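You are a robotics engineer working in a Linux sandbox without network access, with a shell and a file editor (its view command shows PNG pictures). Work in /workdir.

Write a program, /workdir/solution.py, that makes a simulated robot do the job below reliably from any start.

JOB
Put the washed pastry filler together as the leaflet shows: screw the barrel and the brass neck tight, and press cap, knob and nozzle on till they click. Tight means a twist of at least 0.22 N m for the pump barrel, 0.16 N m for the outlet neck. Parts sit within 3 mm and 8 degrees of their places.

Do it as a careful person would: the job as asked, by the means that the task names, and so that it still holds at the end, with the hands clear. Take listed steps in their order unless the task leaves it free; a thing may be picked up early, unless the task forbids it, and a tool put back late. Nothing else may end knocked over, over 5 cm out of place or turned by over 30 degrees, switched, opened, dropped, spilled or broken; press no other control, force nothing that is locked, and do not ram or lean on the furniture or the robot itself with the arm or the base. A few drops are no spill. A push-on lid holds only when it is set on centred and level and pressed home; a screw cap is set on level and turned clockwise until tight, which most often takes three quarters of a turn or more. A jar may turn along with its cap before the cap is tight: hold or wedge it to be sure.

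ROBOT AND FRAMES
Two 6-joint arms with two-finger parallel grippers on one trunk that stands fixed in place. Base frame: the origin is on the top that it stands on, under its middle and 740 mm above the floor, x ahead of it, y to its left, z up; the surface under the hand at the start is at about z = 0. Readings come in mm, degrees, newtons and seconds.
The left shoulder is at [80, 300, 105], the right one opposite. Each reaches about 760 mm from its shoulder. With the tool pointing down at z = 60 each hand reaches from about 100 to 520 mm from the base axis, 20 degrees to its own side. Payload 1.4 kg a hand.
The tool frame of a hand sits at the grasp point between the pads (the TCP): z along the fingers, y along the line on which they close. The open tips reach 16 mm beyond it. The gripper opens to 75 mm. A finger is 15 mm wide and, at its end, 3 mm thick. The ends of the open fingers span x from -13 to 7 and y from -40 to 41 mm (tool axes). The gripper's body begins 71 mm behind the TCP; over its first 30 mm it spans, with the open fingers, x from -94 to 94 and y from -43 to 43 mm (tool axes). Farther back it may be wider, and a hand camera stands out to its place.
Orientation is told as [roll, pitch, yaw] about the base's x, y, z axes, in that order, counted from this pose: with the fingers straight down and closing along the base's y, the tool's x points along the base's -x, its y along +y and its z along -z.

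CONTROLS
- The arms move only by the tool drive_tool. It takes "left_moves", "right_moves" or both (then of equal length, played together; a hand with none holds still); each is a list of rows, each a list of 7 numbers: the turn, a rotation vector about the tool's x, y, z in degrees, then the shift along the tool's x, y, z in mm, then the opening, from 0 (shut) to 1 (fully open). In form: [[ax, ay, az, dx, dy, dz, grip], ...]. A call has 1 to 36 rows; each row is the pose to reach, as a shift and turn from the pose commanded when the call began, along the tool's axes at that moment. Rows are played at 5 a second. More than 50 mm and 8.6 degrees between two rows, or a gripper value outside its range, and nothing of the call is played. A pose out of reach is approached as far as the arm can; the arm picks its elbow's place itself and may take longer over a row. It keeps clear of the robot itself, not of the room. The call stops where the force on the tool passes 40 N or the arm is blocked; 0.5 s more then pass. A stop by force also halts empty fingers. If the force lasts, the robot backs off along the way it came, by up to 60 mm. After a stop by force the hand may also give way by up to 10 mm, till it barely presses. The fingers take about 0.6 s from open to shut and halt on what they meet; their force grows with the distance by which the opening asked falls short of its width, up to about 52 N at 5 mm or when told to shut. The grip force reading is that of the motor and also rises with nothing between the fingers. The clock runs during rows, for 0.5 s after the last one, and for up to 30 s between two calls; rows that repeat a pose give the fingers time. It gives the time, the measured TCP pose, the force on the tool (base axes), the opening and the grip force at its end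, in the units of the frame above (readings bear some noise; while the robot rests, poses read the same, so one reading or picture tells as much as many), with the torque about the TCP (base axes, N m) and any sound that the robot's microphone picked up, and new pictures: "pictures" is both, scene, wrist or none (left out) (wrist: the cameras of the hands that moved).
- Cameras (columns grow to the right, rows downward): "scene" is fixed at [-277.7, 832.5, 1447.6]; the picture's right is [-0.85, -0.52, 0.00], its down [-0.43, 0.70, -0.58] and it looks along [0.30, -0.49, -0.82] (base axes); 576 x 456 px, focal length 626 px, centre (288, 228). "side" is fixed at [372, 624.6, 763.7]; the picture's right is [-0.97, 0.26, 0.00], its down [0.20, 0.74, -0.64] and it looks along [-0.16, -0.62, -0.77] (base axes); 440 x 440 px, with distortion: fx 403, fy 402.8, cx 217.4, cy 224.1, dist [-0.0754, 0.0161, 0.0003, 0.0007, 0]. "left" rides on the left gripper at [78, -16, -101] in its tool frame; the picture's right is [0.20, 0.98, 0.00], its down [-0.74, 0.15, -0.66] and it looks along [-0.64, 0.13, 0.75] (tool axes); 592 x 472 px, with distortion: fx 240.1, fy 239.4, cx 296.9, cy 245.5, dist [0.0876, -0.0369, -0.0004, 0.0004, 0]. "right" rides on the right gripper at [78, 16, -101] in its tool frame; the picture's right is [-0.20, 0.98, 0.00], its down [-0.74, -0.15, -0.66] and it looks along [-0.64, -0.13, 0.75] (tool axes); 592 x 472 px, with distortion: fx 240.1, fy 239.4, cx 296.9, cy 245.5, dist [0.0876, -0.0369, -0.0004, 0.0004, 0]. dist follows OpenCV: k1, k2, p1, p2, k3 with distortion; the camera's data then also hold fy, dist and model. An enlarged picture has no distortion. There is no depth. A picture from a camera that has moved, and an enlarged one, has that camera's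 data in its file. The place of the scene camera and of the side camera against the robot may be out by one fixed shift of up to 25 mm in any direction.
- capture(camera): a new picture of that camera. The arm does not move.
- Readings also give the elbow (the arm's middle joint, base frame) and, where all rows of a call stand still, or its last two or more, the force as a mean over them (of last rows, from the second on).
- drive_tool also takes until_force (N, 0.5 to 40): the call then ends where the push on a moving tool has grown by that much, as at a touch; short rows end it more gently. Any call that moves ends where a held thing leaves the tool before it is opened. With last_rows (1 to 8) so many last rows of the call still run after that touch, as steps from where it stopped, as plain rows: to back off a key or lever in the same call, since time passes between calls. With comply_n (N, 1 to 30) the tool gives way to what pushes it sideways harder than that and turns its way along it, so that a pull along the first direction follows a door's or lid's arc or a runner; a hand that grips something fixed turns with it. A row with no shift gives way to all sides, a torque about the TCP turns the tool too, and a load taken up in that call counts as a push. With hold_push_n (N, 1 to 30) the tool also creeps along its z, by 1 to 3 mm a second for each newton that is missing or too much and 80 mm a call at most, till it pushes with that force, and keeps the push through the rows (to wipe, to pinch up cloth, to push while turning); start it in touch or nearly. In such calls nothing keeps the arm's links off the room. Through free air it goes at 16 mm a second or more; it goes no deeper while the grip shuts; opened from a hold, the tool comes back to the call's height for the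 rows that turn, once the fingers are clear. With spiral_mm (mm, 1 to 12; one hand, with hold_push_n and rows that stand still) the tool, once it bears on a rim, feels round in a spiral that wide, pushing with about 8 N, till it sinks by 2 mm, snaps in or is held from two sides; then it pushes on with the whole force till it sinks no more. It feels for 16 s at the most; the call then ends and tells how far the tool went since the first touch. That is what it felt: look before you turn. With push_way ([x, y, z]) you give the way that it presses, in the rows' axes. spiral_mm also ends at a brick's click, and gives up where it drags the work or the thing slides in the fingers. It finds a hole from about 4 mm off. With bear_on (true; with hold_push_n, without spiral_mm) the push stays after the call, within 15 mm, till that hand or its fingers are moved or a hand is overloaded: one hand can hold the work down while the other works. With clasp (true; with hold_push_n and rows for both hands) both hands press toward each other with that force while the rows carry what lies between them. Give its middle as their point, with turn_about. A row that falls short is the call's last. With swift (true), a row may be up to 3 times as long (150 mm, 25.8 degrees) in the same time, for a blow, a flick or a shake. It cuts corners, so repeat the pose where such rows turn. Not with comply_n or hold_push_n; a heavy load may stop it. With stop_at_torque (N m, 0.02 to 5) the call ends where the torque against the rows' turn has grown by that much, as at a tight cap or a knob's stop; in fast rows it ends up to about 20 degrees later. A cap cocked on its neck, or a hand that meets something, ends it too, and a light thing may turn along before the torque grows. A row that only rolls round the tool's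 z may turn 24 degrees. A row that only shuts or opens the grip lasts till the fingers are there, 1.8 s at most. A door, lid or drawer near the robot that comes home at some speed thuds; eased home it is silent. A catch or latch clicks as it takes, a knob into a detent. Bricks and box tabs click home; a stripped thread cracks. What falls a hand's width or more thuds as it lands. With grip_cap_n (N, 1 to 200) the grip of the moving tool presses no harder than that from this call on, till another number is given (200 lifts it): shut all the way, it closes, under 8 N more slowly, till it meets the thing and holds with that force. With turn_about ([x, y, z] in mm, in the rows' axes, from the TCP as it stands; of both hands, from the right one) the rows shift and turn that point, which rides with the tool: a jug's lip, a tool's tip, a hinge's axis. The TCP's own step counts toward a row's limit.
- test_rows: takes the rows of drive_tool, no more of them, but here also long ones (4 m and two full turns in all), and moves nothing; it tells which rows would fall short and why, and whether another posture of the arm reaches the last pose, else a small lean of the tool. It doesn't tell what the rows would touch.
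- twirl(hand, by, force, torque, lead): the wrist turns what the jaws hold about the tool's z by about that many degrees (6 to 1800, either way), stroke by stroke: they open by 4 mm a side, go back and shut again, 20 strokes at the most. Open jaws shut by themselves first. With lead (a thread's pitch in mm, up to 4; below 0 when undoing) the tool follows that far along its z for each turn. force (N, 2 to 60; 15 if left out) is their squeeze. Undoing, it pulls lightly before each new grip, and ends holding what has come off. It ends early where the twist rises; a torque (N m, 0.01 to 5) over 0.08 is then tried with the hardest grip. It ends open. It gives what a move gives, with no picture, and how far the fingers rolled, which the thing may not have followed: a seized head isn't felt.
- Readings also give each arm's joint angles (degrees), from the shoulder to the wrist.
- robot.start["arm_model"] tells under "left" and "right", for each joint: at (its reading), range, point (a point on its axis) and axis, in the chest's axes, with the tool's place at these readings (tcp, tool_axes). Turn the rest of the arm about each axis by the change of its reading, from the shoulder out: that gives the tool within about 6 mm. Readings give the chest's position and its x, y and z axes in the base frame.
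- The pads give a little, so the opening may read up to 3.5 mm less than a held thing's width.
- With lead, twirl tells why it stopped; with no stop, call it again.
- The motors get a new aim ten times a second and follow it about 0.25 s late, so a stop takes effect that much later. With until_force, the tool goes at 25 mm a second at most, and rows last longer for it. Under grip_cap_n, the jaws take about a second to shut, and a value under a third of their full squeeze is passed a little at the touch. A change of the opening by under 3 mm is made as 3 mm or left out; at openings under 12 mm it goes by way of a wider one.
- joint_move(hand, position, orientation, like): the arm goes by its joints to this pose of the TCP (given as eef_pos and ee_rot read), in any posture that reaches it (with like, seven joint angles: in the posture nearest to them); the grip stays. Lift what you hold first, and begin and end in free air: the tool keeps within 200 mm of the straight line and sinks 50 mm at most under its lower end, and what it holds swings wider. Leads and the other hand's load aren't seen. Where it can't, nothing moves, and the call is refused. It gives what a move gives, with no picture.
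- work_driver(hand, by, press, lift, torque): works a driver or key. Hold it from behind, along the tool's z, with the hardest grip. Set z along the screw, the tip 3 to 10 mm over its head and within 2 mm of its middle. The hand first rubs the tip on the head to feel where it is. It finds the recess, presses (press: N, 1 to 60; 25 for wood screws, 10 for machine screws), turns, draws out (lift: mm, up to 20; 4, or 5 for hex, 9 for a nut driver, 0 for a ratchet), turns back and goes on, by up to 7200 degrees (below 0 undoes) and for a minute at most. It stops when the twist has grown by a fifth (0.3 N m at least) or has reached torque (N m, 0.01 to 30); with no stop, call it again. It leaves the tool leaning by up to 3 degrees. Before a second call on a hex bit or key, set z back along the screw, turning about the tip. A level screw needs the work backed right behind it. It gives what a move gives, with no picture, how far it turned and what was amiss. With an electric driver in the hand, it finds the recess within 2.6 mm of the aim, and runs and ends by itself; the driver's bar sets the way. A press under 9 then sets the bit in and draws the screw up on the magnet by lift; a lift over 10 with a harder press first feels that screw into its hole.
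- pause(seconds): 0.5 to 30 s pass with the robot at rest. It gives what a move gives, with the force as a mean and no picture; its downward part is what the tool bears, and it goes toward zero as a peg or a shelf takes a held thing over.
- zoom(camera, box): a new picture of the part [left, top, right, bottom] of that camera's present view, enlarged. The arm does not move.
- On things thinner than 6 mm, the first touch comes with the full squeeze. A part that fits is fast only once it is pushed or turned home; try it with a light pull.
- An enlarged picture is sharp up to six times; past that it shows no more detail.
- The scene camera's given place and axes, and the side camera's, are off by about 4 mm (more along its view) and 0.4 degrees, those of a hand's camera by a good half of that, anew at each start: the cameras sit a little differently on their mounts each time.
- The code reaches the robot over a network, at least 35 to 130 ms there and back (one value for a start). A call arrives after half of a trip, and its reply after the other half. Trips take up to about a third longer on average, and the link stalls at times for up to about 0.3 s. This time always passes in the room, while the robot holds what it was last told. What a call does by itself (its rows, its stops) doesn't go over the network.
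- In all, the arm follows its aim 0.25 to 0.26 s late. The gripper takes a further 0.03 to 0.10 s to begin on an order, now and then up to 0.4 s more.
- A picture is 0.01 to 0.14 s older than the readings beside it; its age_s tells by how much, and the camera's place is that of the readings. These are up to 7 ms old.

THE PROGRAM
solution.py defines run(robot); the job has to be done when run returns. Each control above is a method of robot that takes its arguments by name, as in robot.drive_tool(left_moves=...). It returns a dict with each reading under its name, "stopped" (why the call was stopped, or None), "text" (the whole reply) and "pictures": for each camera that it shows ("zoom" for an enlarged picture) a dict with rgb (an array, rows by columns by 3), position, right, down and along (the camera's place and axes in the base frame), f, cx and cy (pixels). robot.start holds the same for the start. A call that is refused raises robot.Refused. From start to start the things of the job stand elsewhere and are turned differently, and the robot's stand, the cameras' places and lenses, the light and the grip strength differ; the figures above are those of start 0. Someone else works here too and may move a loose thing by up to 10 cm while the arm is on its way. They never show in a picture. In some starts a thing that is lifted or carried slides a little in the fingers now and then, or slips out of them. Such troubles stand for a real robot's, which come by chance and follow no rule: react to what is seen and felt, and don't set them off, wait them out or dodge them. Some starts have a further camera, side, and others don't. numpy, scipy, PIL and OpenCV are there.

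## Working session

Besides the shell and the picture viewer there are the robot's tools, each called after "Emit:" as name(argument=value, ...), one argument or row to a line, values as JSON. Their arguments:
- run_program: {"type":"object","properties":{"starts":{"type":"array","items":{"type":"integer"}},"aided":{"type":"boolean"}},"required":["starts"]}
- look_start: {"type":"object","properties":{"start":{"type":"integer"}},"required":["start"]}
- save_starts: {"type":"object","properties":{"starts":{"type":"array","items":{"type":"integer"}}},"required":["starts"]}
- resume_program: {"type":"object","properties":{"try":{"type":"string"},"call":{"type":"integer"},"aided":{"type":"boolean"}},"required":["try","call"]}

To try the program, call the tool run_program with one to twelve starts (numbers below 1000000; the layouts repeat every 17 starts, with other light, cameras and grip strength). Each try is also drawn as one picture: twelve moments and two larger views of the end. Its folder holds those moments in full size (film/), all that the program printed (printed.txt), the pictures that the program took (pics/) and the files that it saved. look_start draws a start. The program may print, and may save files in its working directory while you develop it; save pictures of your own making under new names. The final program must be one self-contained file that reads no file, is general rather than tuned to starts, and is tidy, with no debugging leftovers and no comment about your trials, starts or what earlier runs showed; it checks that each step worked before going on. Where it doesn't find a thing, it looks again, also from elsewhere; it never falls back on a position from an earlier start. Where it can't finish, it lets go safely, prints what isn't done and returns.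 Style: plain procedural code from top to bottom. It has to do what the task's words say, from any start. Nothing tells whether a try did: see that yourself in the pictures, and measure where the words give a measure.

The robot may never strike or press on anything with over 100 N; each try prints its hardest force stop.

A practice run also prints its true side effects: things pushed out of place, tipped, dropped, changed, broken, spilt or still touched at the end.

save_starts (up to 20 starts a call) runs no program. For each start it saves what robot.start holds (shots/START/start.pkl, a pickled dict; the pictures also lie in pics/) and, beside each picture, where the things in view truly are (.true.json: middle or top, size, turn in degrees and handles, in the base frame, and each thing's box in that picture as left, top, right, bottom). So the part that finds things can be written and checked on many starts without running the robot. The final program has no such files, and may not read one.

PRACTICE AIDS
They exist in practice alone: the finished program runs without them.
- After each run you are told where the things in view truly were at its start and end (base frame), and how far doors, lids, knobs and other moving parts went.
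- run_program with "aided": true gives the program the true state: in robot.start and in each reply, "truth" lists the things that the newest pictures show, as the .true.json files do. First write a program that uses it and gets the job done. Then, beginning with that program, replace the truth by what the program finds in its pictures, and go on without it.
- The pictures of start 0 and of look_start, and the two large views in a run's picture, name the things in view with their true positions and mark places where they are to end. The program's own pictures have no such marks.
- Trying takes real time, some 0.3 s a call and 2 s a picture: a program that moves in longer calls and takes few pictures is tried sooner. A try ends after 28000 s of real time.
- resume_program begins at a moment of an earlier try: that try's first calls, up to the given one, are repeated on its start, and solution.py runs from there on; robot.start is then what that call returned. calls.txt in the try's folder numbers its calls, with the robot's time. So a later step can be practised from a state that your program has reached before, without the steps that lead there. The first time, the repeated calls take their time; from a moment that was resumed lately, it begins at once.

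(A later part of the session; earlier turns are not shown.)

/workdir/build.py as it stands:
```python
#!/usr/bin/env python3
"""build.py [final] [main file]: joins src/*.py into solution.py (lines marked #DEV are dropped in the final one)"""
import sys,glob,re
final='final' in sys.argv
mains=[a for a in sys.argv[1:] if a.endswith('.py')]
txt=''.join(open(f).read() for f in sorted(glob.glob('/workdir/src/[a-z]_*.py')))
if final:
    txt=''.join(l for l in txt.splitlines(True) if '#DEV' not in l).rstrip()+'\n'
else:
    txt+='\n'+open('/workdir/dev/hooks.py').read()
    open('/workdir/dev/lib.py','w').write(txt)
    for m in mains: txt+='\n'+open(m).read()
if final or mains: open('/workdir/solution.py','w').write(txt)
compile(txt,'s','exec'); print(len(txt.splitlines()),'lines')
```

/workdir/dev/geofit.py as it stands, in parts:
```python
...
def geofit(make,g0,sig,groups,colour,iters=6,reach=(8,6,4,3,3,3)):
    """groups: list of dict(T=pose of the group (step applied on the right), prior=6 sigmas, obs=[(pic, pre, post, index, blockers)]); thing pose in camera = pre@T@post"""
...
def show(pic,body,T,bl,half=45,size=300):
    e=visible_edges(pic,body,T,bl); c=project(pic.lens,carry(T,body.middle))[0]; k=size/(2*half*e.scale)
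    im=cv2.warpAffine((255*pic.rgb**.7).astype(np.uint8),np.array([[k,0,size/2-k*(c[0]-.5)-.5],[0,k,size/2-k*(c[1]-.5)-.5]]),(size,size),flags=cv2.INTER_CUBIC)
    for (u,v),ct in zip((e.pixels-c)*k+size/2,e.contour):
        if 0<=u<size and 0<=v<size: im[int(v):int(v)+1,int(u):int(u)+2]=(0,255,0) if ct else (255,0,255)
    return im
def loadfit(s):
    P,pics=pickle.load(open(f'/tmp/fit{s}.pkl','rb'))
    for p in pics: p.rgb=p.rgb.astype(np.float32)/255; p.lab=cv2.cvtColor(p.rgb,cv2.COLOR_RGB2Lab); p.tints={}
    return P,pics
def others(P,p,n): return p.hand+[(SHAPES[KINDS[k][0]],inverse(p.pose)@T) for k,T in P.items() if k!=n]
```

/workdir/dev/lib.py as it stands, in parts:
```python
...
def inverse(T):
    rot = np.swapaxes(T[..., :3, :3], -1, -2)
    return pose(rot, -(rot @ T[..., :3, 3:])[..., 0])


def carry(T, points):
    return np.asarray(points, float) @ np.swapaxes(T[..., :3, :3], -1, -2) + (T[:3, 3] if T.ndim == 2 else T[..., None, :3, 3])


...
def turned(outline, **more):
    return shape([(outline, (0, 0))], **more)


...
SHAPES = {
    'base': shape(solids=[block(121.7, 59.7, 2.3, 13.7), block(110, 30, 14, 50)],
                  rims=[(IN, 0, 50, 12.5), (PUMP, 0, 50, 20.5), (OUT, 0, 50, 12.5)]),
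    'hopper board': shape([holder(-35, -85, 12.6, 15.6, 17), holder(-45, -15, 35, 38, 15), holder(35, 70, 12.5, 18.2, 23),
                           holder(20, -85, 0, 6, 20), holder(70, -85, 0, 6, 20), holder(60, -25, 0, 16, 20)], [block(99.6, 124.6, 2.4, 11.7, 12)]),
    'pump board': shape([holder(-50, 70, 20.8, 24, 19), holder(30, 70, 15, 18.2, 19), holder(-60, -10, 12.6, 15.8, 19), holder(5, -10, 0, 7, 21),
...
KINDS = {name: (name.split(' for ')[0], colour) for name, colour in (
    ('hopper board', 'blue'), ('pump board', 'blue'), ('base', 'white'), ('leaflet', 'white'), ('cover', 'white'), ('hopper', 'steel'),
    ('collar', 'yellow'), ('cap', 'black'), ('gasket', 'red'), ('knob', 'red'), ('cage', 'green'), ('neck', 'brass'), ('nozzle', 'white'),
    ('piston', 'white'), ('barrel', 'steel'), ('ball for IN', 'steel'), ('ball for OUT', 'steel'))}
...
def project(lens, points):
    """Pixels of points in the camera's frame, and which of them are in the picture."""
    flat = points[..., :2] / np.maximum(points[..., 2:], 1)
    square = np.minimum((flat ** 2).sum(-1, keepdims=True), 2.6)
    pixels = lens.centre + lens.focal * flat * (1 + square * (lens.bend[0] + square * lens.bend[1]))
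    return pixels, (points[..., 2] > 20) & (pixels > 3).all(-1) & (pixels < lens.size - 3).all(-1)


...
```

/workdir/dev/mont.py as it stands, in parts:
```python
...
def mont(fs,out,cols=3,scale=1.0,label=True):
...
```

```bash
cd /workdir; cat src/d_see.py src/e_room.py
```

```text
# ---------------------------------------------------------------- seeing

FINGER = [(x, y, z) for z, back, thick in ((16, -4.4, 2.8), (-12, -29, 7.4)) for x in (back, 7) for y in (0, thick)]
ROOT = [(x, y, z) for z, back, thick in ((-12, -29, 7.4), (-50, -73, 24), (-60, -98, 24)) for x in (back, 7) for y in (0, thick)]
FINGERS = [shape(solids=[np.multiply(FINGER, (1, side, 1))]) for side in (1, -1)]
ROOTS = [shape(solids=[np.multiply(ROOT, (1, side, 1))]) for side in (1, -1)]
PALM = shape(solids=[[(x, y, z) for x in (-100, 14) for y in (-64, 64) for z in (-54, -140)]])


def picture(w, arm, box=None):
    """A picture from the arm's camera: the whole view, or a box of it enlarged."""
    reply = w.robot.capture(camera=arm.name) if box is None else w.robot.zoom(camera=arm.name, box=[int(v) for v in box])
    shot = reply['pictures'][arm.name if box is None else 'zoom']
    rgb = cv2.GaussianBlur(shot['rgb'].astype(np.float32) / 255, (0, 0), 0.7)
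    return Bag(arm=arm, lens=lens_of(shot), rgb=rgb, lab=cv2.cvtColor(rgb, cv2.COLOR_RGB2Lab), gap=arm.gap, tints={}, pose=camera_pose(w, arm))


def project(lens, points):
    """Pixels of points in the camera's frame, and which of them are in the picture."""
    flat = points[..., :2] / np.maximum(points[..., 2:], 1)
    square = np.minimum((flat ** 2).sum(-1, keepdims=True), 2.6)
    pixels = lens.centre + lens.focal * flat * (1 + square * (lens.bend[0] + square * lens.bend[1]))
    return pixels, (points[..., 2] > 20) & (pixels > 3).all(-1) & (pixels < lens.size - 3).all(-1)


def sample(image, pixels):
    flat = (pixels - 0.5).astype(np.float32).reshape(-1, 2)
    flat = np.resize(flat, (len(flat) // 1000 + 1, 1000, 2))
    out = cv2.remap(image, flat, None, cv2.INTER_LINEAR, borderMode=cv2.BORDER_REPLICATE)
    return out.reshape(-1, *image.shape[2:])[:pixels.size // 2].reshape(pixels.shape[:-1] + image.shape[2:])


def tint(pic, colour):
    return np.ones(pic.rgb.shape[:2], np.float32)


def hand_in_view(w, pic):
    """The shapes of the gripper and their poses as its camera sees them."""
    tool = inverse(pic.arm.mount @ screw(w.x[pic.arm.slots][MOUNT]))
    sides = [tool @ shift(0, side * pic.gap / 2, 0) for side in (1, -1)]
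    return [*zip(FINGERS, sides), *zip(ROOTS, sides), (PALM, tool)]


def in_front(blockers, points):
    """Which points, in the camera's frame, are hidden by the blockers."""
    hit = np.zeros(len(points), bool)
    for body, T in blockers:
        middle = carry(T, body.middle)
        near = ~hit & (length(np.cross(unit(points), middle)) < body.size) & (length(points) > length(middle) - body.size)
        if near.any():
            back = inverse(T)
            hit[near] = hidden_by(body, carry(back, points[near]), back[:3, 3])
    return hit


def visible_edges(pic, body, T, blockers):
    """The edge points of a shape in a picture, and how a small step of the shape moves them outward."""
    eye = inverse(T)[:3, 3]
    scale = pic.lens.focal[0] / length(eye - body.middle)
    points, tangents, outward, contour = edges_of(body, eye, max(4 / scale, body.size / 25))
    pixels, ok = project(pic.lens, carry(T, points))
    ok[ok] = ~in_front(blockers, carry(T, points[ok] + 0.5 * outward[ok]))
    points, pixels = points[ok], pixels[ok]
    slopes = np.stack([project(pic.lens, carry(T, points + 0.01 * axis))[0] - pixels for axis in np.eye(3)], -1) * 100
    normals = unit(np.einsum('nij,nj->ni', slopes, tangents[ok]))[:, ::-1] * [-1, 1]
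    pull = np.einsum('ni,nij->nj', normals, slopes)
    sign = np.where((pull * outward[ok]).sum(1) < 0, -1, 1)[:, None]
    return Bag(pixels=pixels, normals=normals * sign, weight=np.where(contour[ok], 1, 0.4), contour=contour[ok], scale=scale, share=ok.mean(),
               slope=np.c_[pull, np.cross(points, pull) * np.pi / 180] * sign)


def edge_marks(pic, edges, reach, colour):
    """Offsets and strengths of the clearest edges along each normal that have the colour on their inner side."""
    offsets = np.arange(-reach - 3, reach + 4.0)
    spots = edges.pixels[:, None] + offsets[:, None] * edges.normals[:, None]
    aside = 1.5 * edges.normals[:, None, ::-1] * [-1, 1]
    values = (sample(pic.lab, spots - aside) + sample(pic.lab, spots) + sample(pic.lab, spots + aside)) / 3
    change = length(values[:, 3:-1] - values[:, 1:-3])
    a, b, c = change[:, :-2], change[:, 1:-1], change[:, 2:]
    strength = np.where((b >= a) & (b > c), b * b / (b * b + 36), 0) * (0.25 + 0.75 * sample(tint(pic, colour), spots[:, :-6] + 0.5 * edges.normals[:, None]))
    places = offsets[3:-3] + 0.5 * (a - c) / np.minimum(a - 2 * b + c, -1e-6)
    best = np.argsort(-strength, axis=1)[:, :3 + reach // 10]
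    return np.take_along_axis(places, best, 1), np.take_along_axis(strength, best, 1)


def fit(pic, body, colour, T, doubt, blockers):
    """Lays the edges of a shape that is expected at T, with the covariance doubt, on those of the picture.

    Returns the step from T, the information that the picture gives on it, and how well the edges agree."""
    step, firmness, rng = np.zeros(6), np.linalg.inv(doubt), np.random.default_rng(0)
    for stage in range(3):
        edges = visible_edges(pic, body, T @ screw(step), blockers)
        if len(edges.pixels) < 12:
            return None
        J, fine = edges.slope, max(0.6, 0.2 * edges.scale)
        spread = np.percentile(np.sqrt(((J @ doubt) * J).sum(1)), 85) if stage == 0 else 2.5 * fine / stage
        places, strength = edge_marks(pic, edges, int(np.clip(2.8 * spread + 2 * fine, 4, 70)), colour)
        tries = np.zeros((1, 6))
        if spread > 3 * fine:
            tries = np.r_[tries, rng.multivariate_normal(np.zeros(6), doubt, int(min(60, 4 * spread / fine)))]
        for blur in np.geomspace(max(fine, 0.45 * spread), fine, 12 if len(tries) > 1 else 5):
            misses = places - (tries @ J.T)[..., None]
            likely = strength * np.exp(-0.5 * (misses / blur) ** 2)
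            share = likely / (likely.sum(-1, keepdims=True) + 0.25) * edges.weight[:, None] / (6 * blur * blur)
            information = (J.T * share.sum(-1)[:, None]) @ J
            tries = np.linalg.solve(information + firmness, ((share * places).sum(-1) @ J - firmness @ step)[..., None])[..., 0]
        agree = (strength * np.exp(-0.5 * ((places - (tries @ J.T)[..., None]) / (1.5 * fine)) ** 2)).max(-1) @ edges.weight
        best = np.argmax(agree - (((tries + step) @ firmness) * (tries + step)).sum(1))
        step = step + tries[best]
        if len(tries) == 1 and np.abs(J @ tries[0]).max() < 2 * fine:
            break
    return Bag(step=step, information=information[best], match=agree[best] / edges.weight.sum(), count=edges.weight.sum(),
               share=edges.share, surprise=step @ firmness @ step)


def camera_slopes(w, arm):
    """How the camera moves, in the world, with each unknown of its arm."""
    foot = foot_pose(w, arm)
    frames = chain(arm.q + joint_errors(w, arm, arm.q))
    joints = np.array([sign * adjoint(foot @ frame)[:, 3 + axis] for frame, (axis, sign) in zip(frames, JOINT_AXES)]).T
    return np.c_[joints, adjoint(foot), adjoint(camera_pose(w, arm)), joints * weight_torques(arm.q), joints * arm.way, joints]


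def place_of(w, thing):
    return tool_pose(w, thing.holder) @ thing.T if thing.holder else thing.T


def about_middle(body, spread):
    """Covariance of a pose whose middle and turn are unsure by so much."""
    move = adjoint(pose(at=body.middle))
    return move @ np.diag(np.square(np.array(spread, float))) @ move.T


def put(w, thing, T, spread, holder=None):
    """Believes a thing to be at T, in the world or in the holder's tool frame, apart from all that was known before."""
    thing.T, thing.holder = T, holder
    w.P[thing.slots] = w.P[:, thing.slots] = 0
    w.P[np.ix_(thing.slots, thing.slots)] = about_middle(thing.body, spread)


def unsettle(w, thing, spread):
    w.P[np.ix_(thing.slots, thing.slots)] += about_middle(thing.body, spread)


def expect(w, pic, thing):
    """The pose of a thing in the camera's frame, how it hangs on the unknowns, and what may hide it."""
    arm, back = pic.arm, inverse(camera_pose(w, pic.arm))
    T = back @ place_of(w, thing)
    A = np.zeros((6, len(w.x)))
    A[:, thing.slots] = np.eye(6)
    if thing.holder:
        A[:, arm.slots[MOUNT]] = -adjoint(inverse(T))
    else:
        A[:, arm.slots] = -adjoint(inverse(thing.T)) @ camera_slopes(w, arm)
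    others = [(other.body, back @ place_of(w, other)) for other in w.things.values() if other is not thing and other.T is not None]
    return T, A, hand_in_view(w, pic) + others


def doubt_of(w, body, A):
    return A @ w.P @ A.T + about_middle(body, [0.2] * 3 + [12 / body.size] * 3)


def learn(w, A, doubt, found):
    """Kalman update of the arms' errors and the things' poses from one fit."""
    link = w.P @ A.T
    w.x += link @ np.linalg.solve(doubt, found.step)
    w.P -= link @ np.linalg.solve(np.eye(6) + found.information @ doubt, found.information) @ link.T
    w.P = (w.P + w.P.T) / 2
    for thing in w.things.values():
        if thing.T is not None:
            thing.T = thing.T @ screw(w.x[thing.slots])
        w.x[thing.slots] = 0


def follow(w, pic, thing):
    """Fits one thing in the picture and, if it agrees, learns from it. Returns the fit, or None if it is out of sight."""
    T, A, blockers = expect(w, pic, thing)
    doubt = doubt_of(w, thing.body, A)
    found = fit(pic, thing.body, thing.colour, T, doubt, blockers)
    if found:
        found.good = found.match > 0.36 and found.surprise < 40 and (found.share > 0.4 or found.count > 50)
        if found.good:
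            learn(w, A, doubt, found)
            pic.pose = camera_pose(w, pic.arm)
    return found


def follow_fingers(w, pic):
    """Learns how the camera sits on the hand from the fingers in its picture."""
    for side in (0, 1):
        hand = hand_in_view(w, pic)
        body, T = hand.pop(side)
        A = np.zeros((6, len(w.x)))
        A[:, pic.arm.slots[MOUNT]] = -adjoint(inverse(T))
        doubt = doubt_of(w, body, A)
        found = fit(pic, body, 'black', T, doubt, hand)
        if found and found.match > 0.4:
            learn(w, A, doubt, found)


# ---------------------------------------------------------------- keeping clear

def finger_balls():
    out = []
    for z in (14.5, 10, 5, -1, -7, -14, -23, -34, -48):
        r = np.interp(-z, (-16, 12, 50), (3, 7, 23)) / 2
        back = np.interp(-z, (-16, 12, 32, 48), (-5, -30, -55, -98))
        out += [(x, r, z, r) for x in np.linspace(7 - r, back + r, 4 if z > -20 else 5)]
    return np.array(out)


FINGER_BALLS = finger_balls()
PALM_BALLS = np.array([(x, y, -70, 12) for x in (-5, -25, -45, -65, -83) for y in (-32, -11, 11, 32)]
                      + [(-44, 0, -100, 29), (-44, 0, -130, 29), (-82, 0, -92, 15), (0, 0, -112, 12), (25, 0, -112, 14), (50, 0, -112, 18)])
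LINK_BALLS = ((1, (0, 0, 90), 45), (1, (0, 0, 180), 45), (2, (0, 0, 0), 50), (2, (70, 0, 55), 40), (2, (160, 0, 60), 35),
              (3, (0, 0, 0), 45), (3, (50, 0, -60), 42), (4, (0, 0, 0), 40))
PARK = {name: np.array([side * 60, -25, 95, 70, 0, 0.0]) for name, side in zip(HANDS, (1, -1))}


def hand_balls(arm, gap):
    """Centres and radii of balls that fill the gripper, in the tool's frame."""
    fingers = FINGER_BALLS + [0, gap / 2, 0, 0]
    return np.r_[fingers, fingers * [1, -1, 1, 1], PALM_BALLS, [[84, arm.mount[1, 3], -106, 21]]]


def link_balls(w, arm, q):
    frames = chain(q + joint_errors(w, arm, q))
    foot = foot_pose(w, arm)
    centres = np.concatenate([carry(foot @ frames[link], [at]) for link, at, _ in LINK_BALLS], -2)
    return foot @ frames[-1], centres, np.array([ball[2] for ball in LINK_BALLS], float)


def room_round(w, centres, radii, skip=()):
    """For each set of balls, the smallest gap to the table and to the things on it."""
    gaps = centres[..., 2] - radii
    for thing in w.things.values():
        if thing.T is not None and not thing.holder and thing not in skip:
            near = np.nonzero(centres[..., 2] - radii < carry(thing.T, thing.body.cloud)[:, 2].max() + 40)
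            points = carry(inverse(thing.T), centres[near])
            close = ((points > thing.body.low - 40 - radii[near[1], None]) & (points < thing.body.high + 40 + radii[near[1], None])).all(1)
            near = near[0][close], near[1][close]
            gaps[near] = np.minimum(gaps[near], distance_to(thing.body, points[close]) - radii[near[1]])
    return gaps


def clearance(w, arm, q, gap=None, skip=(), load=True):
    """For each posture, the smallest gap between the arm, with what it holds, and everything else; 40 at the most."""
    T, links, link_radii = link_balls(w, arm, q)
    balls = hand_balls(arm, arm.gap if gap is None else gap)
    if load and arm.load:
        points = carry(arm.load.T, arm.load.body.skin)
        balls = np.r_[balls, np.c_[points, np.zeros(len(points))]]
    centres, radii = np.concatenate([carry(T, balls[:, :3]), links], 1), np.r_[balls[:, 3], link_radii]
    gaps = room_round(w, centres, radii, skip).min(1)
    stand = [(np.array([0, 0, z]), 45) for z in range(0, 700, 50)] + [(a.foot[:3, 3] - [0, 0, z], 55) for a in w.arms.values() for z in (0, 40)]
    other = w.arms[HANDS[arm.name == 'left']]
    tool, places, sizes = link_balls(w, other, other.q)
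    stand += [*zip(places, sizes + 10), (carry(tool, [-20, 0, -60]), 125)]
    coarse = np.r_[0, 3, len(FINGER_BALLS), len(FINGER_BALLS) + 3, 2 * len(FINGER_BALLS):len(radii) - len(LINK_BALLS), -3:0]
    for centre, size in stand:
        gaps = np.minimum(gaps, (length(centres[:, coarse] - centre) - radii[coarse]).min(1) - size)
    return np.minimum(gaps, 40)


def route(w, arm, goal, margin=20):
    """Postures that lead to the goal through free air, or None."""
    lifts = np.array([[0, -8, 0, 0, 0, 0], [0, -18, 0, 0, 0, 0], [0, -8, -14, 14, 0, 0], [0, -32, 8, 0, 0, 0], [0, -20, -20, 20, 0, 0]])
    high = [np.array([q[0], -15, 85, 70, 0, q[5]]) for q in (arm.q, goal)]
    nodes = np.array([arm.q, goal, *np.clip([*(arm.q + lifts), *(goal + lifts)], LOW + 3, HIGH - 3), *high])
    limit = np.minimum(clearance(w, arm, nodes[:2]) - 1.5, margin)
    ends = chain(nodes[:2])[-1][:, :3, 3]

    def free(a, b):
        qs = np.array(waypoints(nodes[a], [nodes[b]], 12, 5))
        away = length(chain(qs)[-1][:, None, :3, 3] - ends)
        return (clearance(w, arm, qs) > np.minimum((limit + 0.2 * away).min(1), margin)).all()

    costs = length((nodes[:, None] - nodes) * [1.5, 1.5, 1, 0.7, 0.5, 0.3])
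    paths = [[0, 1]] + [[0, a, 1] for a in range(2, len(nodes))] + [[0, a, b, 1] for a in range(2, len(nodes)) for b in range(2, len(nodes)) if a != b]
    paths += [[0, a, 12, 13, b, 1] for a in range(2, 7) for b in range(7, 12)]
    known = {}
    for path in sorted(paths, key=lambda p: costs[p[:-1], p[1:]].sum() + 3 * len(p)):
        legs = list(zip(path, path[1:]))
        if all(known.get(leg, True) for leg in legs) and all(known[leg] if leg in known else known.setdefault(leg, free(*leg)) for leg in legs):
            return list(nodes[path[1:]])
    return None


def views_of(w, arm, target, distance, floor=0, avoid=(), skip=()):
    """Postures from which the camera sees the target well, best first; avoid lists directions that were tried."""
    grid = np.meshgrid(np.arange(0, 360, 15), [4, 16, 28, 40, 52], np.arange(0, 360, 15), distance * np.array([0.85, 1, 1.2, 1.5]))
    bearing, slant, roll, far = (v.ravel() for v in grid)
    cameras = shift(*target) @ turn(2, bearing) @ turn(1, slant) @ shift(0, 0, far) @ turn(0, 180) @ turn(2, roll) @ turn(0, -26)
    q = joints_for(w, arm, cameras @ inverse(arm.mount))
    cost = np.abs(slant - 12) + 70 * np.abs(np.log(far / distance)) + 0.12 * length(q - arm.q) + 0.15 * np.abs(q[:, 4])
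    for way in avoid:
        cost += 1.5 * np.maximum(35 - angle_between(cameras[:, :3, 3] - target, way), 0)
    best = np.nonzero(joint_room(q) > 3)[0]
    best = best[np.argsort(cost[best])[:600]]
    balls = hand_balls(arm, 75)
    ok = (carry(tool_pose(w, arm, q[best]), balls[:, :3])[..., 2] - balls[:, 3]).min(1, initial=999) > floor
    for thing in w.things.values():
        if thing.T is not None and not thing.holder and thing not in skip and length(carry(thing.T, thing.body.middle) - target) > 15:
            back = inverse(thing.T)
            ok &= ~hidden_by(thing.body, carry(back, cameras[best, :3, 3]), carry(back, target + 3 * UP))
    best = best[ok][:200]
    return q[best[clearance(w, arm, q[best]) > 22]]
```

```bash
cd /workdir; cat dev/hooks.py dev/replay.py dev/geofit.py dev/mont.py exp/e4.py; ls /tmp/*.pkl /tmp/*.py; cat /tmp/t5.py; df -h /workdir /tmp; ls start0 start0/pics; ls runs
```

```text
import pickle, time, os, sys
np.set_printoptions(precision=2,suppress=True,linewidth=200)
cv2.setNumThreads(1)
def short(n): return n if 'board' in n else n.split()[-1]
def truth_poses(truth):
    """name -> candidate poses from a truth list"""
    out={}; nb=0
    for t in truth:
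        n=short(t['name']); c=np.array(t['centre'],float)
        if n=='ball': n=('ball for IN','ball for OUT')[nb]; nb+=1
        if n in ('base','hopper board','pump board','leaflet'): out[n]=[shift(c[0],c[1],0)@turn(2,t['yaw'])]; continue
        b=SHAPES[KINDS[n][0]]
        if t['tilt']<3 or t['tilt']>177 or 'ball' in n: out[n]=[pose(at=c)@turn(2,t['yaw'])@turn(0,0 if 'ball' in n else t['tilt'])@pose(at=-b.middle)]
        else: out[n]=[pose(at=c)@turn(2,a)@turn(1,t['tilt'])@turn(2,s)@pose(at=-b.middle) for a in range(0,360,20) for s in ((0,60,120) if n=='cage' else (0,))]
    return out
def overlay(w,pic,names=None,k=1,fingers=True):
    im=cv2.resize((255*pic.rgb**.8).astype(np.uint8),None,fx=k,fy=k,interpolation=cv2.INTER_CUBIC); back=inverse(pic.pose); hand=hand_in_view(w,pic)
    items=[(t.body,inverse(pic.arm.mount@screw(w.x[pic.arm.slots][MOUNT]))@t.T if t.holder else back@t.T) for t in w.things.values() if t.T is not None and t.holder in (None,pic.arm)]
    items=items+hand
    for i,(b,T) in enumerate(items[:-3 if fingers else -5]):
        e=visible_edges(pic,b,T,items[:i]+items[i+1:])
        for (u,v),c in zip(e.pixels*k,e.contour): im[int(v),int(u):int(u)+2]=(0,255,0) if c else (255,0,255)
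    return im
from lib import *
from mont import mont
import glob
class Fake:
    def __init__(s,st): s.start=st
    def capture(s,camera): return {'pictures':{camera:s.shot}}
    def zoom(s,camera,box): return {'pictures':{'zoom':s.shot}}
def load(s):
    st,out=pickle.load(open(sorted(glob.glob(f'/workdir/runs/01[12]_start{s}/log.pkl'))[-1],'rb')); w=new_world(Fake(st)); tr={}
    for t in [st['truth']]+[o['truth'] for o in out]:
        if t and sum('ball' in x['name'] for x in t)!=1:
            for x in t: tr[(x['name'],tuple(np.round(np.array(x['centre'])/20)) if 'ball' in x['name'] else 0)]=x
    return w,out,list(tr.values())
def goto(w,o):
    arm=w.arms[o['arm']]; rep={}
    for a in w.arms.values():
        T=a.foot@chain(o['q'] if a is arm else a.q)[-1]
        rep.update({a.name+'_ee_rot':Rotation.from_matrix(T[:3,:3]@FLANGE[:3,:3]).as_euler('xyz',degrees=True),a.name+'_eef_pos':T[:3,3],a.name+'_finger_gap':o['gap'],a.name+'_force':[0,0,0]})
    read(w,rep); arm.way=o['way']; w.robot.shot=dict(o['pic'],rgb=cv2.imdecode(o['pic']['rgb'],1))
    return picture(w,arm,None if 'dist' in o['pic'] and o['pic']['f']<300 else [0,0,1,1])
from replay import *
from scipy.spatial import cKDTree
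def geofit(make,g0,sig,groups,colour,iters=6,reach=(8,6,4,3,3,3)):
    """groups: list of dict(T=pose of the group (step applied on the right), prior=6 sigmas, obs=[(pic, pre, post, index, blockers)]); thing pose in camera = pre@T@post"""
    g=np.array(g0,float); sig=np.array(sig,float)
    for gr in groups: gr.setdefault('x',np.zeros(6))
    for it in range(iters):
        m=make(g); mg=[make(g+.02*e) for e in np.eye(len(g))]; H=np.diag(20/sig**2); b=-20*(g-g0)/sig**2; keep=[]; res=[]
        for gr in groups:
            Js=[];Rs=[];Ws=[]
            for pic,pre,post,k,bl in gr['obs']:
                T=pre@screw(gr['x'])@post; e=visible_edges(pic,m[k],T,bl)
                if len(e.pixels)<10: continue
                s=max(.7,reach[it]/4); pl,stg=edge_marks(pic,e,int(reach[it]*2),colour); lk=stg*np.exp(-.5*(pl/(1.5*s))**2); j=lk.argmax(1); i=np.arange(len(j))
                cols=[]
                for mm in mg:
                    e2=visible_edges(pic,mm[k],T,[]); d,n=cKDTree(e2.pixels).query(e.pixels)
                    cols.append(np.where(d<.06*e.scale*3,((e2.pixels[n]-e.pixels)*e.normals).sum(1)/.02,0))
                Js.append(np.c_[np.array(cols).T,e.slope@adjoint(inverse(post))]); Rs.append(pl[i,j]); Ws.append(lk[i,j]*e.weight/s**2); res.append(np.median(np.abs(pl[i,j]))/e.scale)
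            if not Js: continue
            J,R,W=map(np.concatenate,(Js,Rs,Ws)); A=J.T@(W[:,None]*J); c=J.T@(W*R); n=len(g); pr=20/np.array(gr['prior'])**2
            A[n:,n:]+=np.diag(pr); c[n:]-=pr*gr['x']; K=np.linalg.inv(A[n:,n:])
            H+=A[:n,:n]-A[:n,n:]@K@A[n:,:n]; b+=c[:n]-A[:n,n:]@K@c[n:]; keep.append((gr,K,A[n:,:n],c[n:]))
        d=np.linalg.solve(H,b); g+=d
        for gr,K,B,c in keep: gr['x']=gr['x']+K@(c-B@d)
    print(g,'sd',np.sqrt(20*np.diag(np.linalg.inv(H))),'res mm %.2f'%np.median(res)); return g
def show(pic,body,T,bl,half=45,size=300):
    e=visible_edges(pic,body,T,bl); c=project(pic.lens,carry(T,body.middle))[0]; k=size/(2*half*e.scale)
    im=cv2.warpAffine((255*pic.rgb**.7).astype(np.uint8),np.array([[k,0,size/2-k*(c[0]-.5)-.5],[0,k,size/2-k*(c[1]-.5)-.5]]),(size,size),flags=cv2.INTER_CUBIC)
    for (u,v),ct in zip((e.pixels-c)*k+size/2,e.contour):
        if 0<=u<size and 0<=v<size: im[int(v):int(v)+1,int(u):int(u)+2]=(0,255,0) if ct else (255,0,255)
    return im
def loadfit(s):
    P,pics=pickle.load(open(f'/tmp/fit{s}.pkl','rb'))
    for p in pics: p.rgb=p.rgb.astype(np.float32)/255; p.lab=cv2.cvtColor(p.rgb,cv2.COLOR_RGB2Lab); p.tints={}
    return P,pics
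def others(P,p,n): return p.hand+[(SHAPES[KINDS[k][0]],inverse(p.pose)@T) for k,T in P.items() if k!=n]
import sys,glob
from PIL import Image, ImageDraw
def mont(fs,out,cols=3,scale=1.0,label=True):
    ims=[Image.open(f).convert('RGB') if isinstance(f,str) else (f if isinstance(f,Image.Image) else Image.fromarray(f)) for f in fs]
    w=int(max(i.width for i in ims)*scale); h=int(max(i.height for i in ims)*scale)
    rows=(len(ims)+cols-1)//cols
    W=Image.new('RGB',(w*cols,h*rows))
    for k,i in enumerate(ims):
        if scale!=1: i=i.resize((int(i.width*scale),int(i.height*scale)),Image.LANCZOS)
        if label and isinstance(fs[k],str): ImageDraw.Draw(i).text((2,2),fs[k].split('/')[-1],fill=(255,255,0))
        W.paste(i,((k%cols)*w,(k//cols)*h))
    W.save(out)
if __name__=='__main__':
    mont(sys.argv[4:],sys.argv[1],int(sys.argv[2]),float(sys.argv[3]))
def run(robot):
    w=new_world(robot); out=[]; done=set()
    def snap(arm,tag,box=None):
        r=robot.capture(camera=arm.name) if box is None else robot.zoom(camera=arm.name,box=[int(v) for v in box])
        p=dict(list(r['pictures'].values())[0]); p['rgb']=cv2.imencode('.png',p['rgb'])[1]
        out.append(dict(arm=arm.name,tag=tag,q=arm.q.copy(),way=arm.way.copy(),gap=arm.gap,pic=p,truth=r.get('truth')))
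        w.robot=Bag(capture=lambda **k:r,zoom=lambda **k:r); pic=picture(w,arm,box); w.robot=robot
        init(r['truth'])
        if tag!='first':
            for n in ('hopper board','pump board','base'):
                if w.things[n].T is not None: follow(w,pic,w.things[n])
    def init(tr):
        for n,Ts in truth_poses(tr).items():
            if n not in done: done.add(n); put(w,w.things[n],Ts[0],[.4,.4,.1,.05,.05,.4])
    init(robot.start['truth'])
    for h,arm in w.arms.items():
        s=1 if h=='left' else -1
        drive(w,arm,[arm.q-[0,15,0,0,0,0]])
        for sw in (-45,-10,25):
            drive(w,arm,[np.array([sw*s,-22,102,85,0,0.])]); snap(arm,'first')
        drive(w,arm,[PARK[h]])
    B=w.things['base'].T
    if 'leaflet' not in done: put(w,w.things['leaflet'],B@shift(0,256,0),[1]*6)
    for h,arm in w.arms.items():
        s=-1 if h=='left' else 1; take_turn(w,arm)
        for x,y in ((270,0),(350,-110),(350,90),(150,90),(150,-110),(0,0),(-150,0)):
            t=carry(B,[s*x,y,15]); qs=views_of(w,arm,t,310,150)
            if not len(qs) or not travel(w,arm,qs[0]): print('no view',h,x,y,len(qs)); continue
            if x in (270,0): snap(arm,('wide',x,y))
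            snap(arm,('zoom',x,y),[149,8,445,244])
            if x==270:
                snap(arm,'finger',[198,140,395,297]); drive(w,arm,[],grip=24,rest=4); snap(arm,'finger',[198,140,395,297]); drive(w,arm,[],grip=75,rest=4)
        for n in (('cage','ball for IN','hopper') if h=='left' else ('barrel','neck','nozzle','knob')):
            if n not in done: continue
            t=w.things[n]; c=carry(t.T,t.body.middle); qs=views_of(w,arm,c,170)
            if not len(qs) or not travel(w,arm,qs[0]): print('no view',n,len(qs)); continue
            snap(arm,('close',n),zoom_box(w,arm,c,70))
    st={k:v for k,v in robot.start.items()}; st['pictures']={h:st['pictures'][h] for h in HANDS}
    pickle.dump((st,out),open('log.pkl','wb'))
/tmp/cor.pkl
/tmp/em.py
/tmp/em0.pkl
/tmp/em11.pkl
/tmp/em2.py
/tmp/em3.pkl
/tmp/em3.py
/tmp/em4.py
/tmp/fb.py
/tmp/fit0.pkl
/tmp/fit1.pkl
/tmp/fit10.pkl
/tmp/fit11.pkl
/tmp/fit12.pkl
/tmp/fit13.pkl
/tmp/fit2.pkl
/tmp/fit3.pkl
/tmp/fit5.pkl
/tmp/fit6.pkl
/tmp/fit7.pkl
/tmp/fit8.pkl
/tmp/fit9.pkl
/tmp/fp.py
/tmp/fp2.py
/tmp/fp3.py
/tmp/gr.py
/tmp/k.py
/tmp/rect.py
/tmp/s.py
/tmp/t1.py
/tmp/t2.py
/tmp/t3.py
/tmp/t4.py
/tmp/t5.py
/tmp/t6.py
/tmp/tri.py
/tmp/v.py
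import sys; sys.path.insert(0,'/workdir/dev')
from geofit import *
R={}
for s in (0,1,2,3,13,5,6,7,8,9,10,11,12):
    w,out,tr=load(s); tp=truth_poses(tr); pics=[]
    for n in ('base','hopper board','pump board'): put(w,w.things[n],tp[n][0],[.4,.4,.1,.05,.05,.4])
    for o in out:
        if o['tag']=='first': continue
        pic=goto(w,o); pic.tag=o['tag']
        if o['tag']=='finger': follow_fingers(w,pic)
        pic.ok=sum(bool((f:=follow(w,pic,w.things[n])) and f.good) for n in ('base','hopper board','pump board')); pic.hand=hand_in_view(w,pic); pics.append(pic)
    P={}
    for n,Ts in tp.items():
        if n in ('base','hopper board','pump board','leaflet'): P[n]=Ts[0]; continue
        b=w.things[n].body; sc=np.zeros(len(Ts)); good=[p for p in pics if p.ok and p.tag[0] in('zoom','close') and project(p.lens,carry(inverse(p.pose)@Ts[0],b.middle))[1]]
        for p in good[-3:]:
            for i,T in enumerate(Ts):
                f=fit(p,b,'',inverse(p.pose)@T,about_middle(b,[1,1,1,5,5,15]),p.hand) if len(Ts)>1 else None
                if f: sc[i]+=f.match
        T=Ts[sc.argmax()]
        for sp in (6,2,1):
          for p in good:
            f=fit(p,b,'',inverse(p.pose)@T,about_middle(b,[.5,.5,.5]+[sp if len(Ts)>1 else .1]*2+[sp*3]),p.hand)
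            if f and f.match>.4 and len(Ts)>1:
                c=carry(T,b.middle); T=T@screw(f.step*.6); T[:3,3]+=c-carry(T,b.middle)
        P[n]=T
    for p in pics: p.rgb=(255*p.rgb).astype(np.uint8); del p.lab
    pickle.dump((P,[p for p in pics if p.tag[0] in('zoom','close')]),open(f'/tmp/fit{s}.pkl','wb')); print(s,[p.ok for p in pics],w.x[MOUNT][:3],w.x[36:][MOUNT][:3])
Filesystem      Size  Used Avail Use% Mounted on
/dev/vda        252G  2.4G   79G   3% /
/dev/vda        252G  2.4G   79G   3% /
start0:
pics

start0/pics:
000_left.json
000_left.png
000_right.json
000_right.png
000_scene.json
000_scene.png
000_side.json
000_side.png
002_start1
003_start1
004_start0
005_start0
005_start11
005_start3
006_start12
006_start13
006_start6
007_start3
008_start0
009_start0
010_start0
011_start0
011_start1
011_start13
011_start2
011_start3
012_start10
012_start11
012_start12
012_start14
012_start15
012_start16
012_start4
012_start5
012_start6
012_start7
012_start8
012_start9
```

View /workdir/start0/pics/000_scene.png

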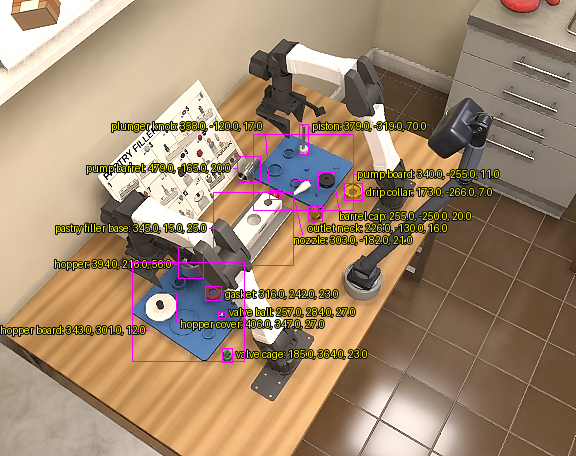

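```bash
cd /workdir; python3 build.py >/dev/null; cat /tmp/t6.py; cat > /tmp/t7.py <<'E'
import sys; sys.path.insert(0,'/workdir/dev')
from geofit import *
ims=[]
for s in (0,1,2,3,5,6,7,8,9,10,11,12,13):
    P,pics=loadfit(s)
    for p in pics:
        if p.tag==('close','nozzle'):
            T=inverse(p.pose)@P['nozzle']; ims.append(show(p,SHAPES['nozzle'],T,[],38,300))
print(len(ims)); mont(ims[:12],'/tmp/a.png',4)
E
python3 /tmp/t7.py
```

```text
import sys; sys.path.insert(0,'/workdir/dev')
from geofit import *
ims={}
for s in (5,6,7,8,9,11):
    P,pics=loadfit(s)
    for p in pics:
        if p.tag[0]=='close' and p.tag[1] in ('nozzle','neck','knob','barrel','cage'):
            n=p.tag[1]; b=SHAPES[n]; T=inverse(p.pose)@P[n]; bl=others(P,p,n); f=fit(p,b,'',T,about_middle(b,[1.5,1.5,1.5,5,5,10]),bl)
            if f: ims.setdefault(n,[]).append(show(p,b,T@screw(f.step),bl,b.size*1.15,270))
mont([im for n in ims for im in (ims[n]*2)[:6]],'/tmp/a.png',6)
7
```

View /tmp/a.png

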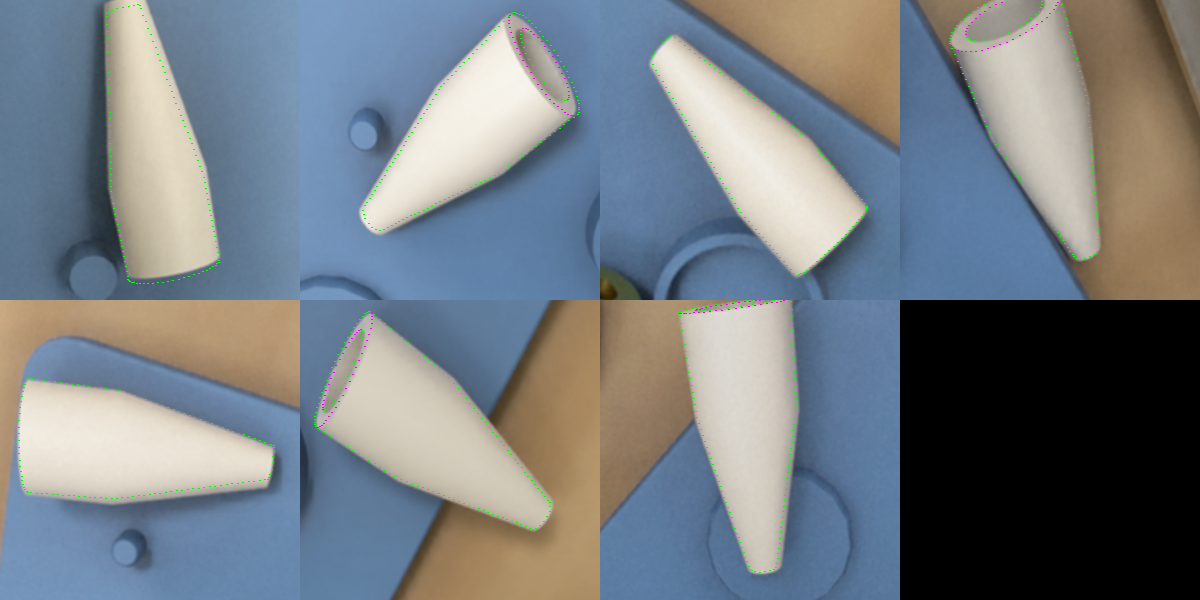

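```bash
cd /workdir; cat > /tmp/t7.py <<'E'
import sys; sys.path.insert(0,'/workdir/dev')
from geofit import *
D={s:loadfit(s) for s in (0,1,2,3,5,6,7,8,9,10,11,12,13)}
def groups(n,rot=3):
    G=[]
    for s,(P,pics) in D.items():
        if n not in P: continue
        for p in pics:
            T=inverse(p.pose)@P[n]
            if p.ok and project(p.lens,carry(T,SHAPES[KINDS[n][0]].middle))[1]: G.append(dict(prior=[1,1,1,rot,rot,rot],obs=[(p,T,np.eye(4),0,others(P,p,n))]))
    print(n,len(G),end=' '); return G
geofit(lambda g:[turned([(g[0],0),(g[1],0),(g[2],g[3]),(g[4],g[5]),(2,g[5]),(4,13),(g[0],13)])],[8,11.5,11,20,3.5,55],[1]*6,groups('nozzle'),'')
geofit(lambda g:[turned([(g[0],0),(g[1],0),(g[1],g[2]),(g[3],g[2]),(g[3],10),(g[0],10)])],[20.3,24.5,16,5.6],[1]*4,groups('cap'),'')
geofit(lambda g:[turned([(g[0],0),(g[1],0),(g[1],g[2]),(g[3],g[2]),(g[3],g[4]),(g[0],g[4])])],[12,27,13,24,4],[1]*5,groups('collar'),'')
geofit(lambda g:[turned([(g[0],0),(g[1],0),(g[1],g[2]),(g[0],g[2])])],[11.4,19.5,5],[1]*3,groups('gasket',1),'')
geofit(lambda g:[turned([(0,0),(g[0],0),(g[0],g[1]),(g[2],g[1]),(g[2],g[3]-1.5),(g[2]-1.5,g[3]),(0,g[3])])],[14.5,14,5,115],[1]*4,groups('piston',1),'')
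geofit(lambda g:[turned([(0,0),(33.5,0),(33.5,g[0]),(g[1],g[0]),(g[1],g[2]),(g[3],g[2]),(g[3],g[4]),(0,g[4])])],[6,40,10,9,29.5],[1]*5,groups('cover',.5),'')
geofit(lambda g:[turned([(g[0],0),(11.8,0),(11.8,10),(19,10),(19,18),(g[1],g[2]),(g[1],g[3]),(g[4],g[3]),(g[4],g[2]),(g[0],g[5])])],[9,38,44,88,34.7,18],[1,1,2,1,1,3],groups('hopper',.5),'')
ims=[]
for s in (0,1,2,3,5,6,7,8,9,10,11,12,13):
    P,pics=D[s]
    for p in pics:
        if p.tag==('close','hopper') or (p.tag[0]=='zoom' and s in(0,5,6) and project(p.lens,carry(inverse(p.pose)@P['hopper'],[0,0,60]))[1]):
            T=inverse(p.pose)@P['hopper']; ims.append(show(p,SHAPES['hopper'],T,[],65,300))
mont(ims[:12],'/tmp/a.png',4)
E
python3 /tmp/t7.py
```

```text
nozzle 51 [ 8.2  11.51 11.55 20.03  4.15 54.93] sd [0.13 0.07 0.08 0.48 0.08 0.15] res mm 0.10
cap 23 [20.3  24.44 15.75  5.64] sd [1.   0.08 0.34 0.11] res mm 0.10
collar 17 [12.03 26.96 12.63 23.76  3.64] sd [0.11 0.09 0.28 0.1  0.34] res mm 0.11
gasket 50 [11.29 19.48  4.27] sd [0.04 0.04 0.21] res mm 0.19
piston 36 [ 14.35  13.33   4.89 113.95] sd [0.06 0.25 0.04 0.39] res mm 0.16
cover 22 [ 7.   39.99 10.49  8.73 29.41] sd [0.42 0.07 0.37 0.08 0.47] res mm 0.11
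hopper 35 [ 8.83 37.83 44.15 87.99 34.57 17.83] sd [0.13 0.06 0.31 0.27 0.07 0.74] res mm 0.13
```

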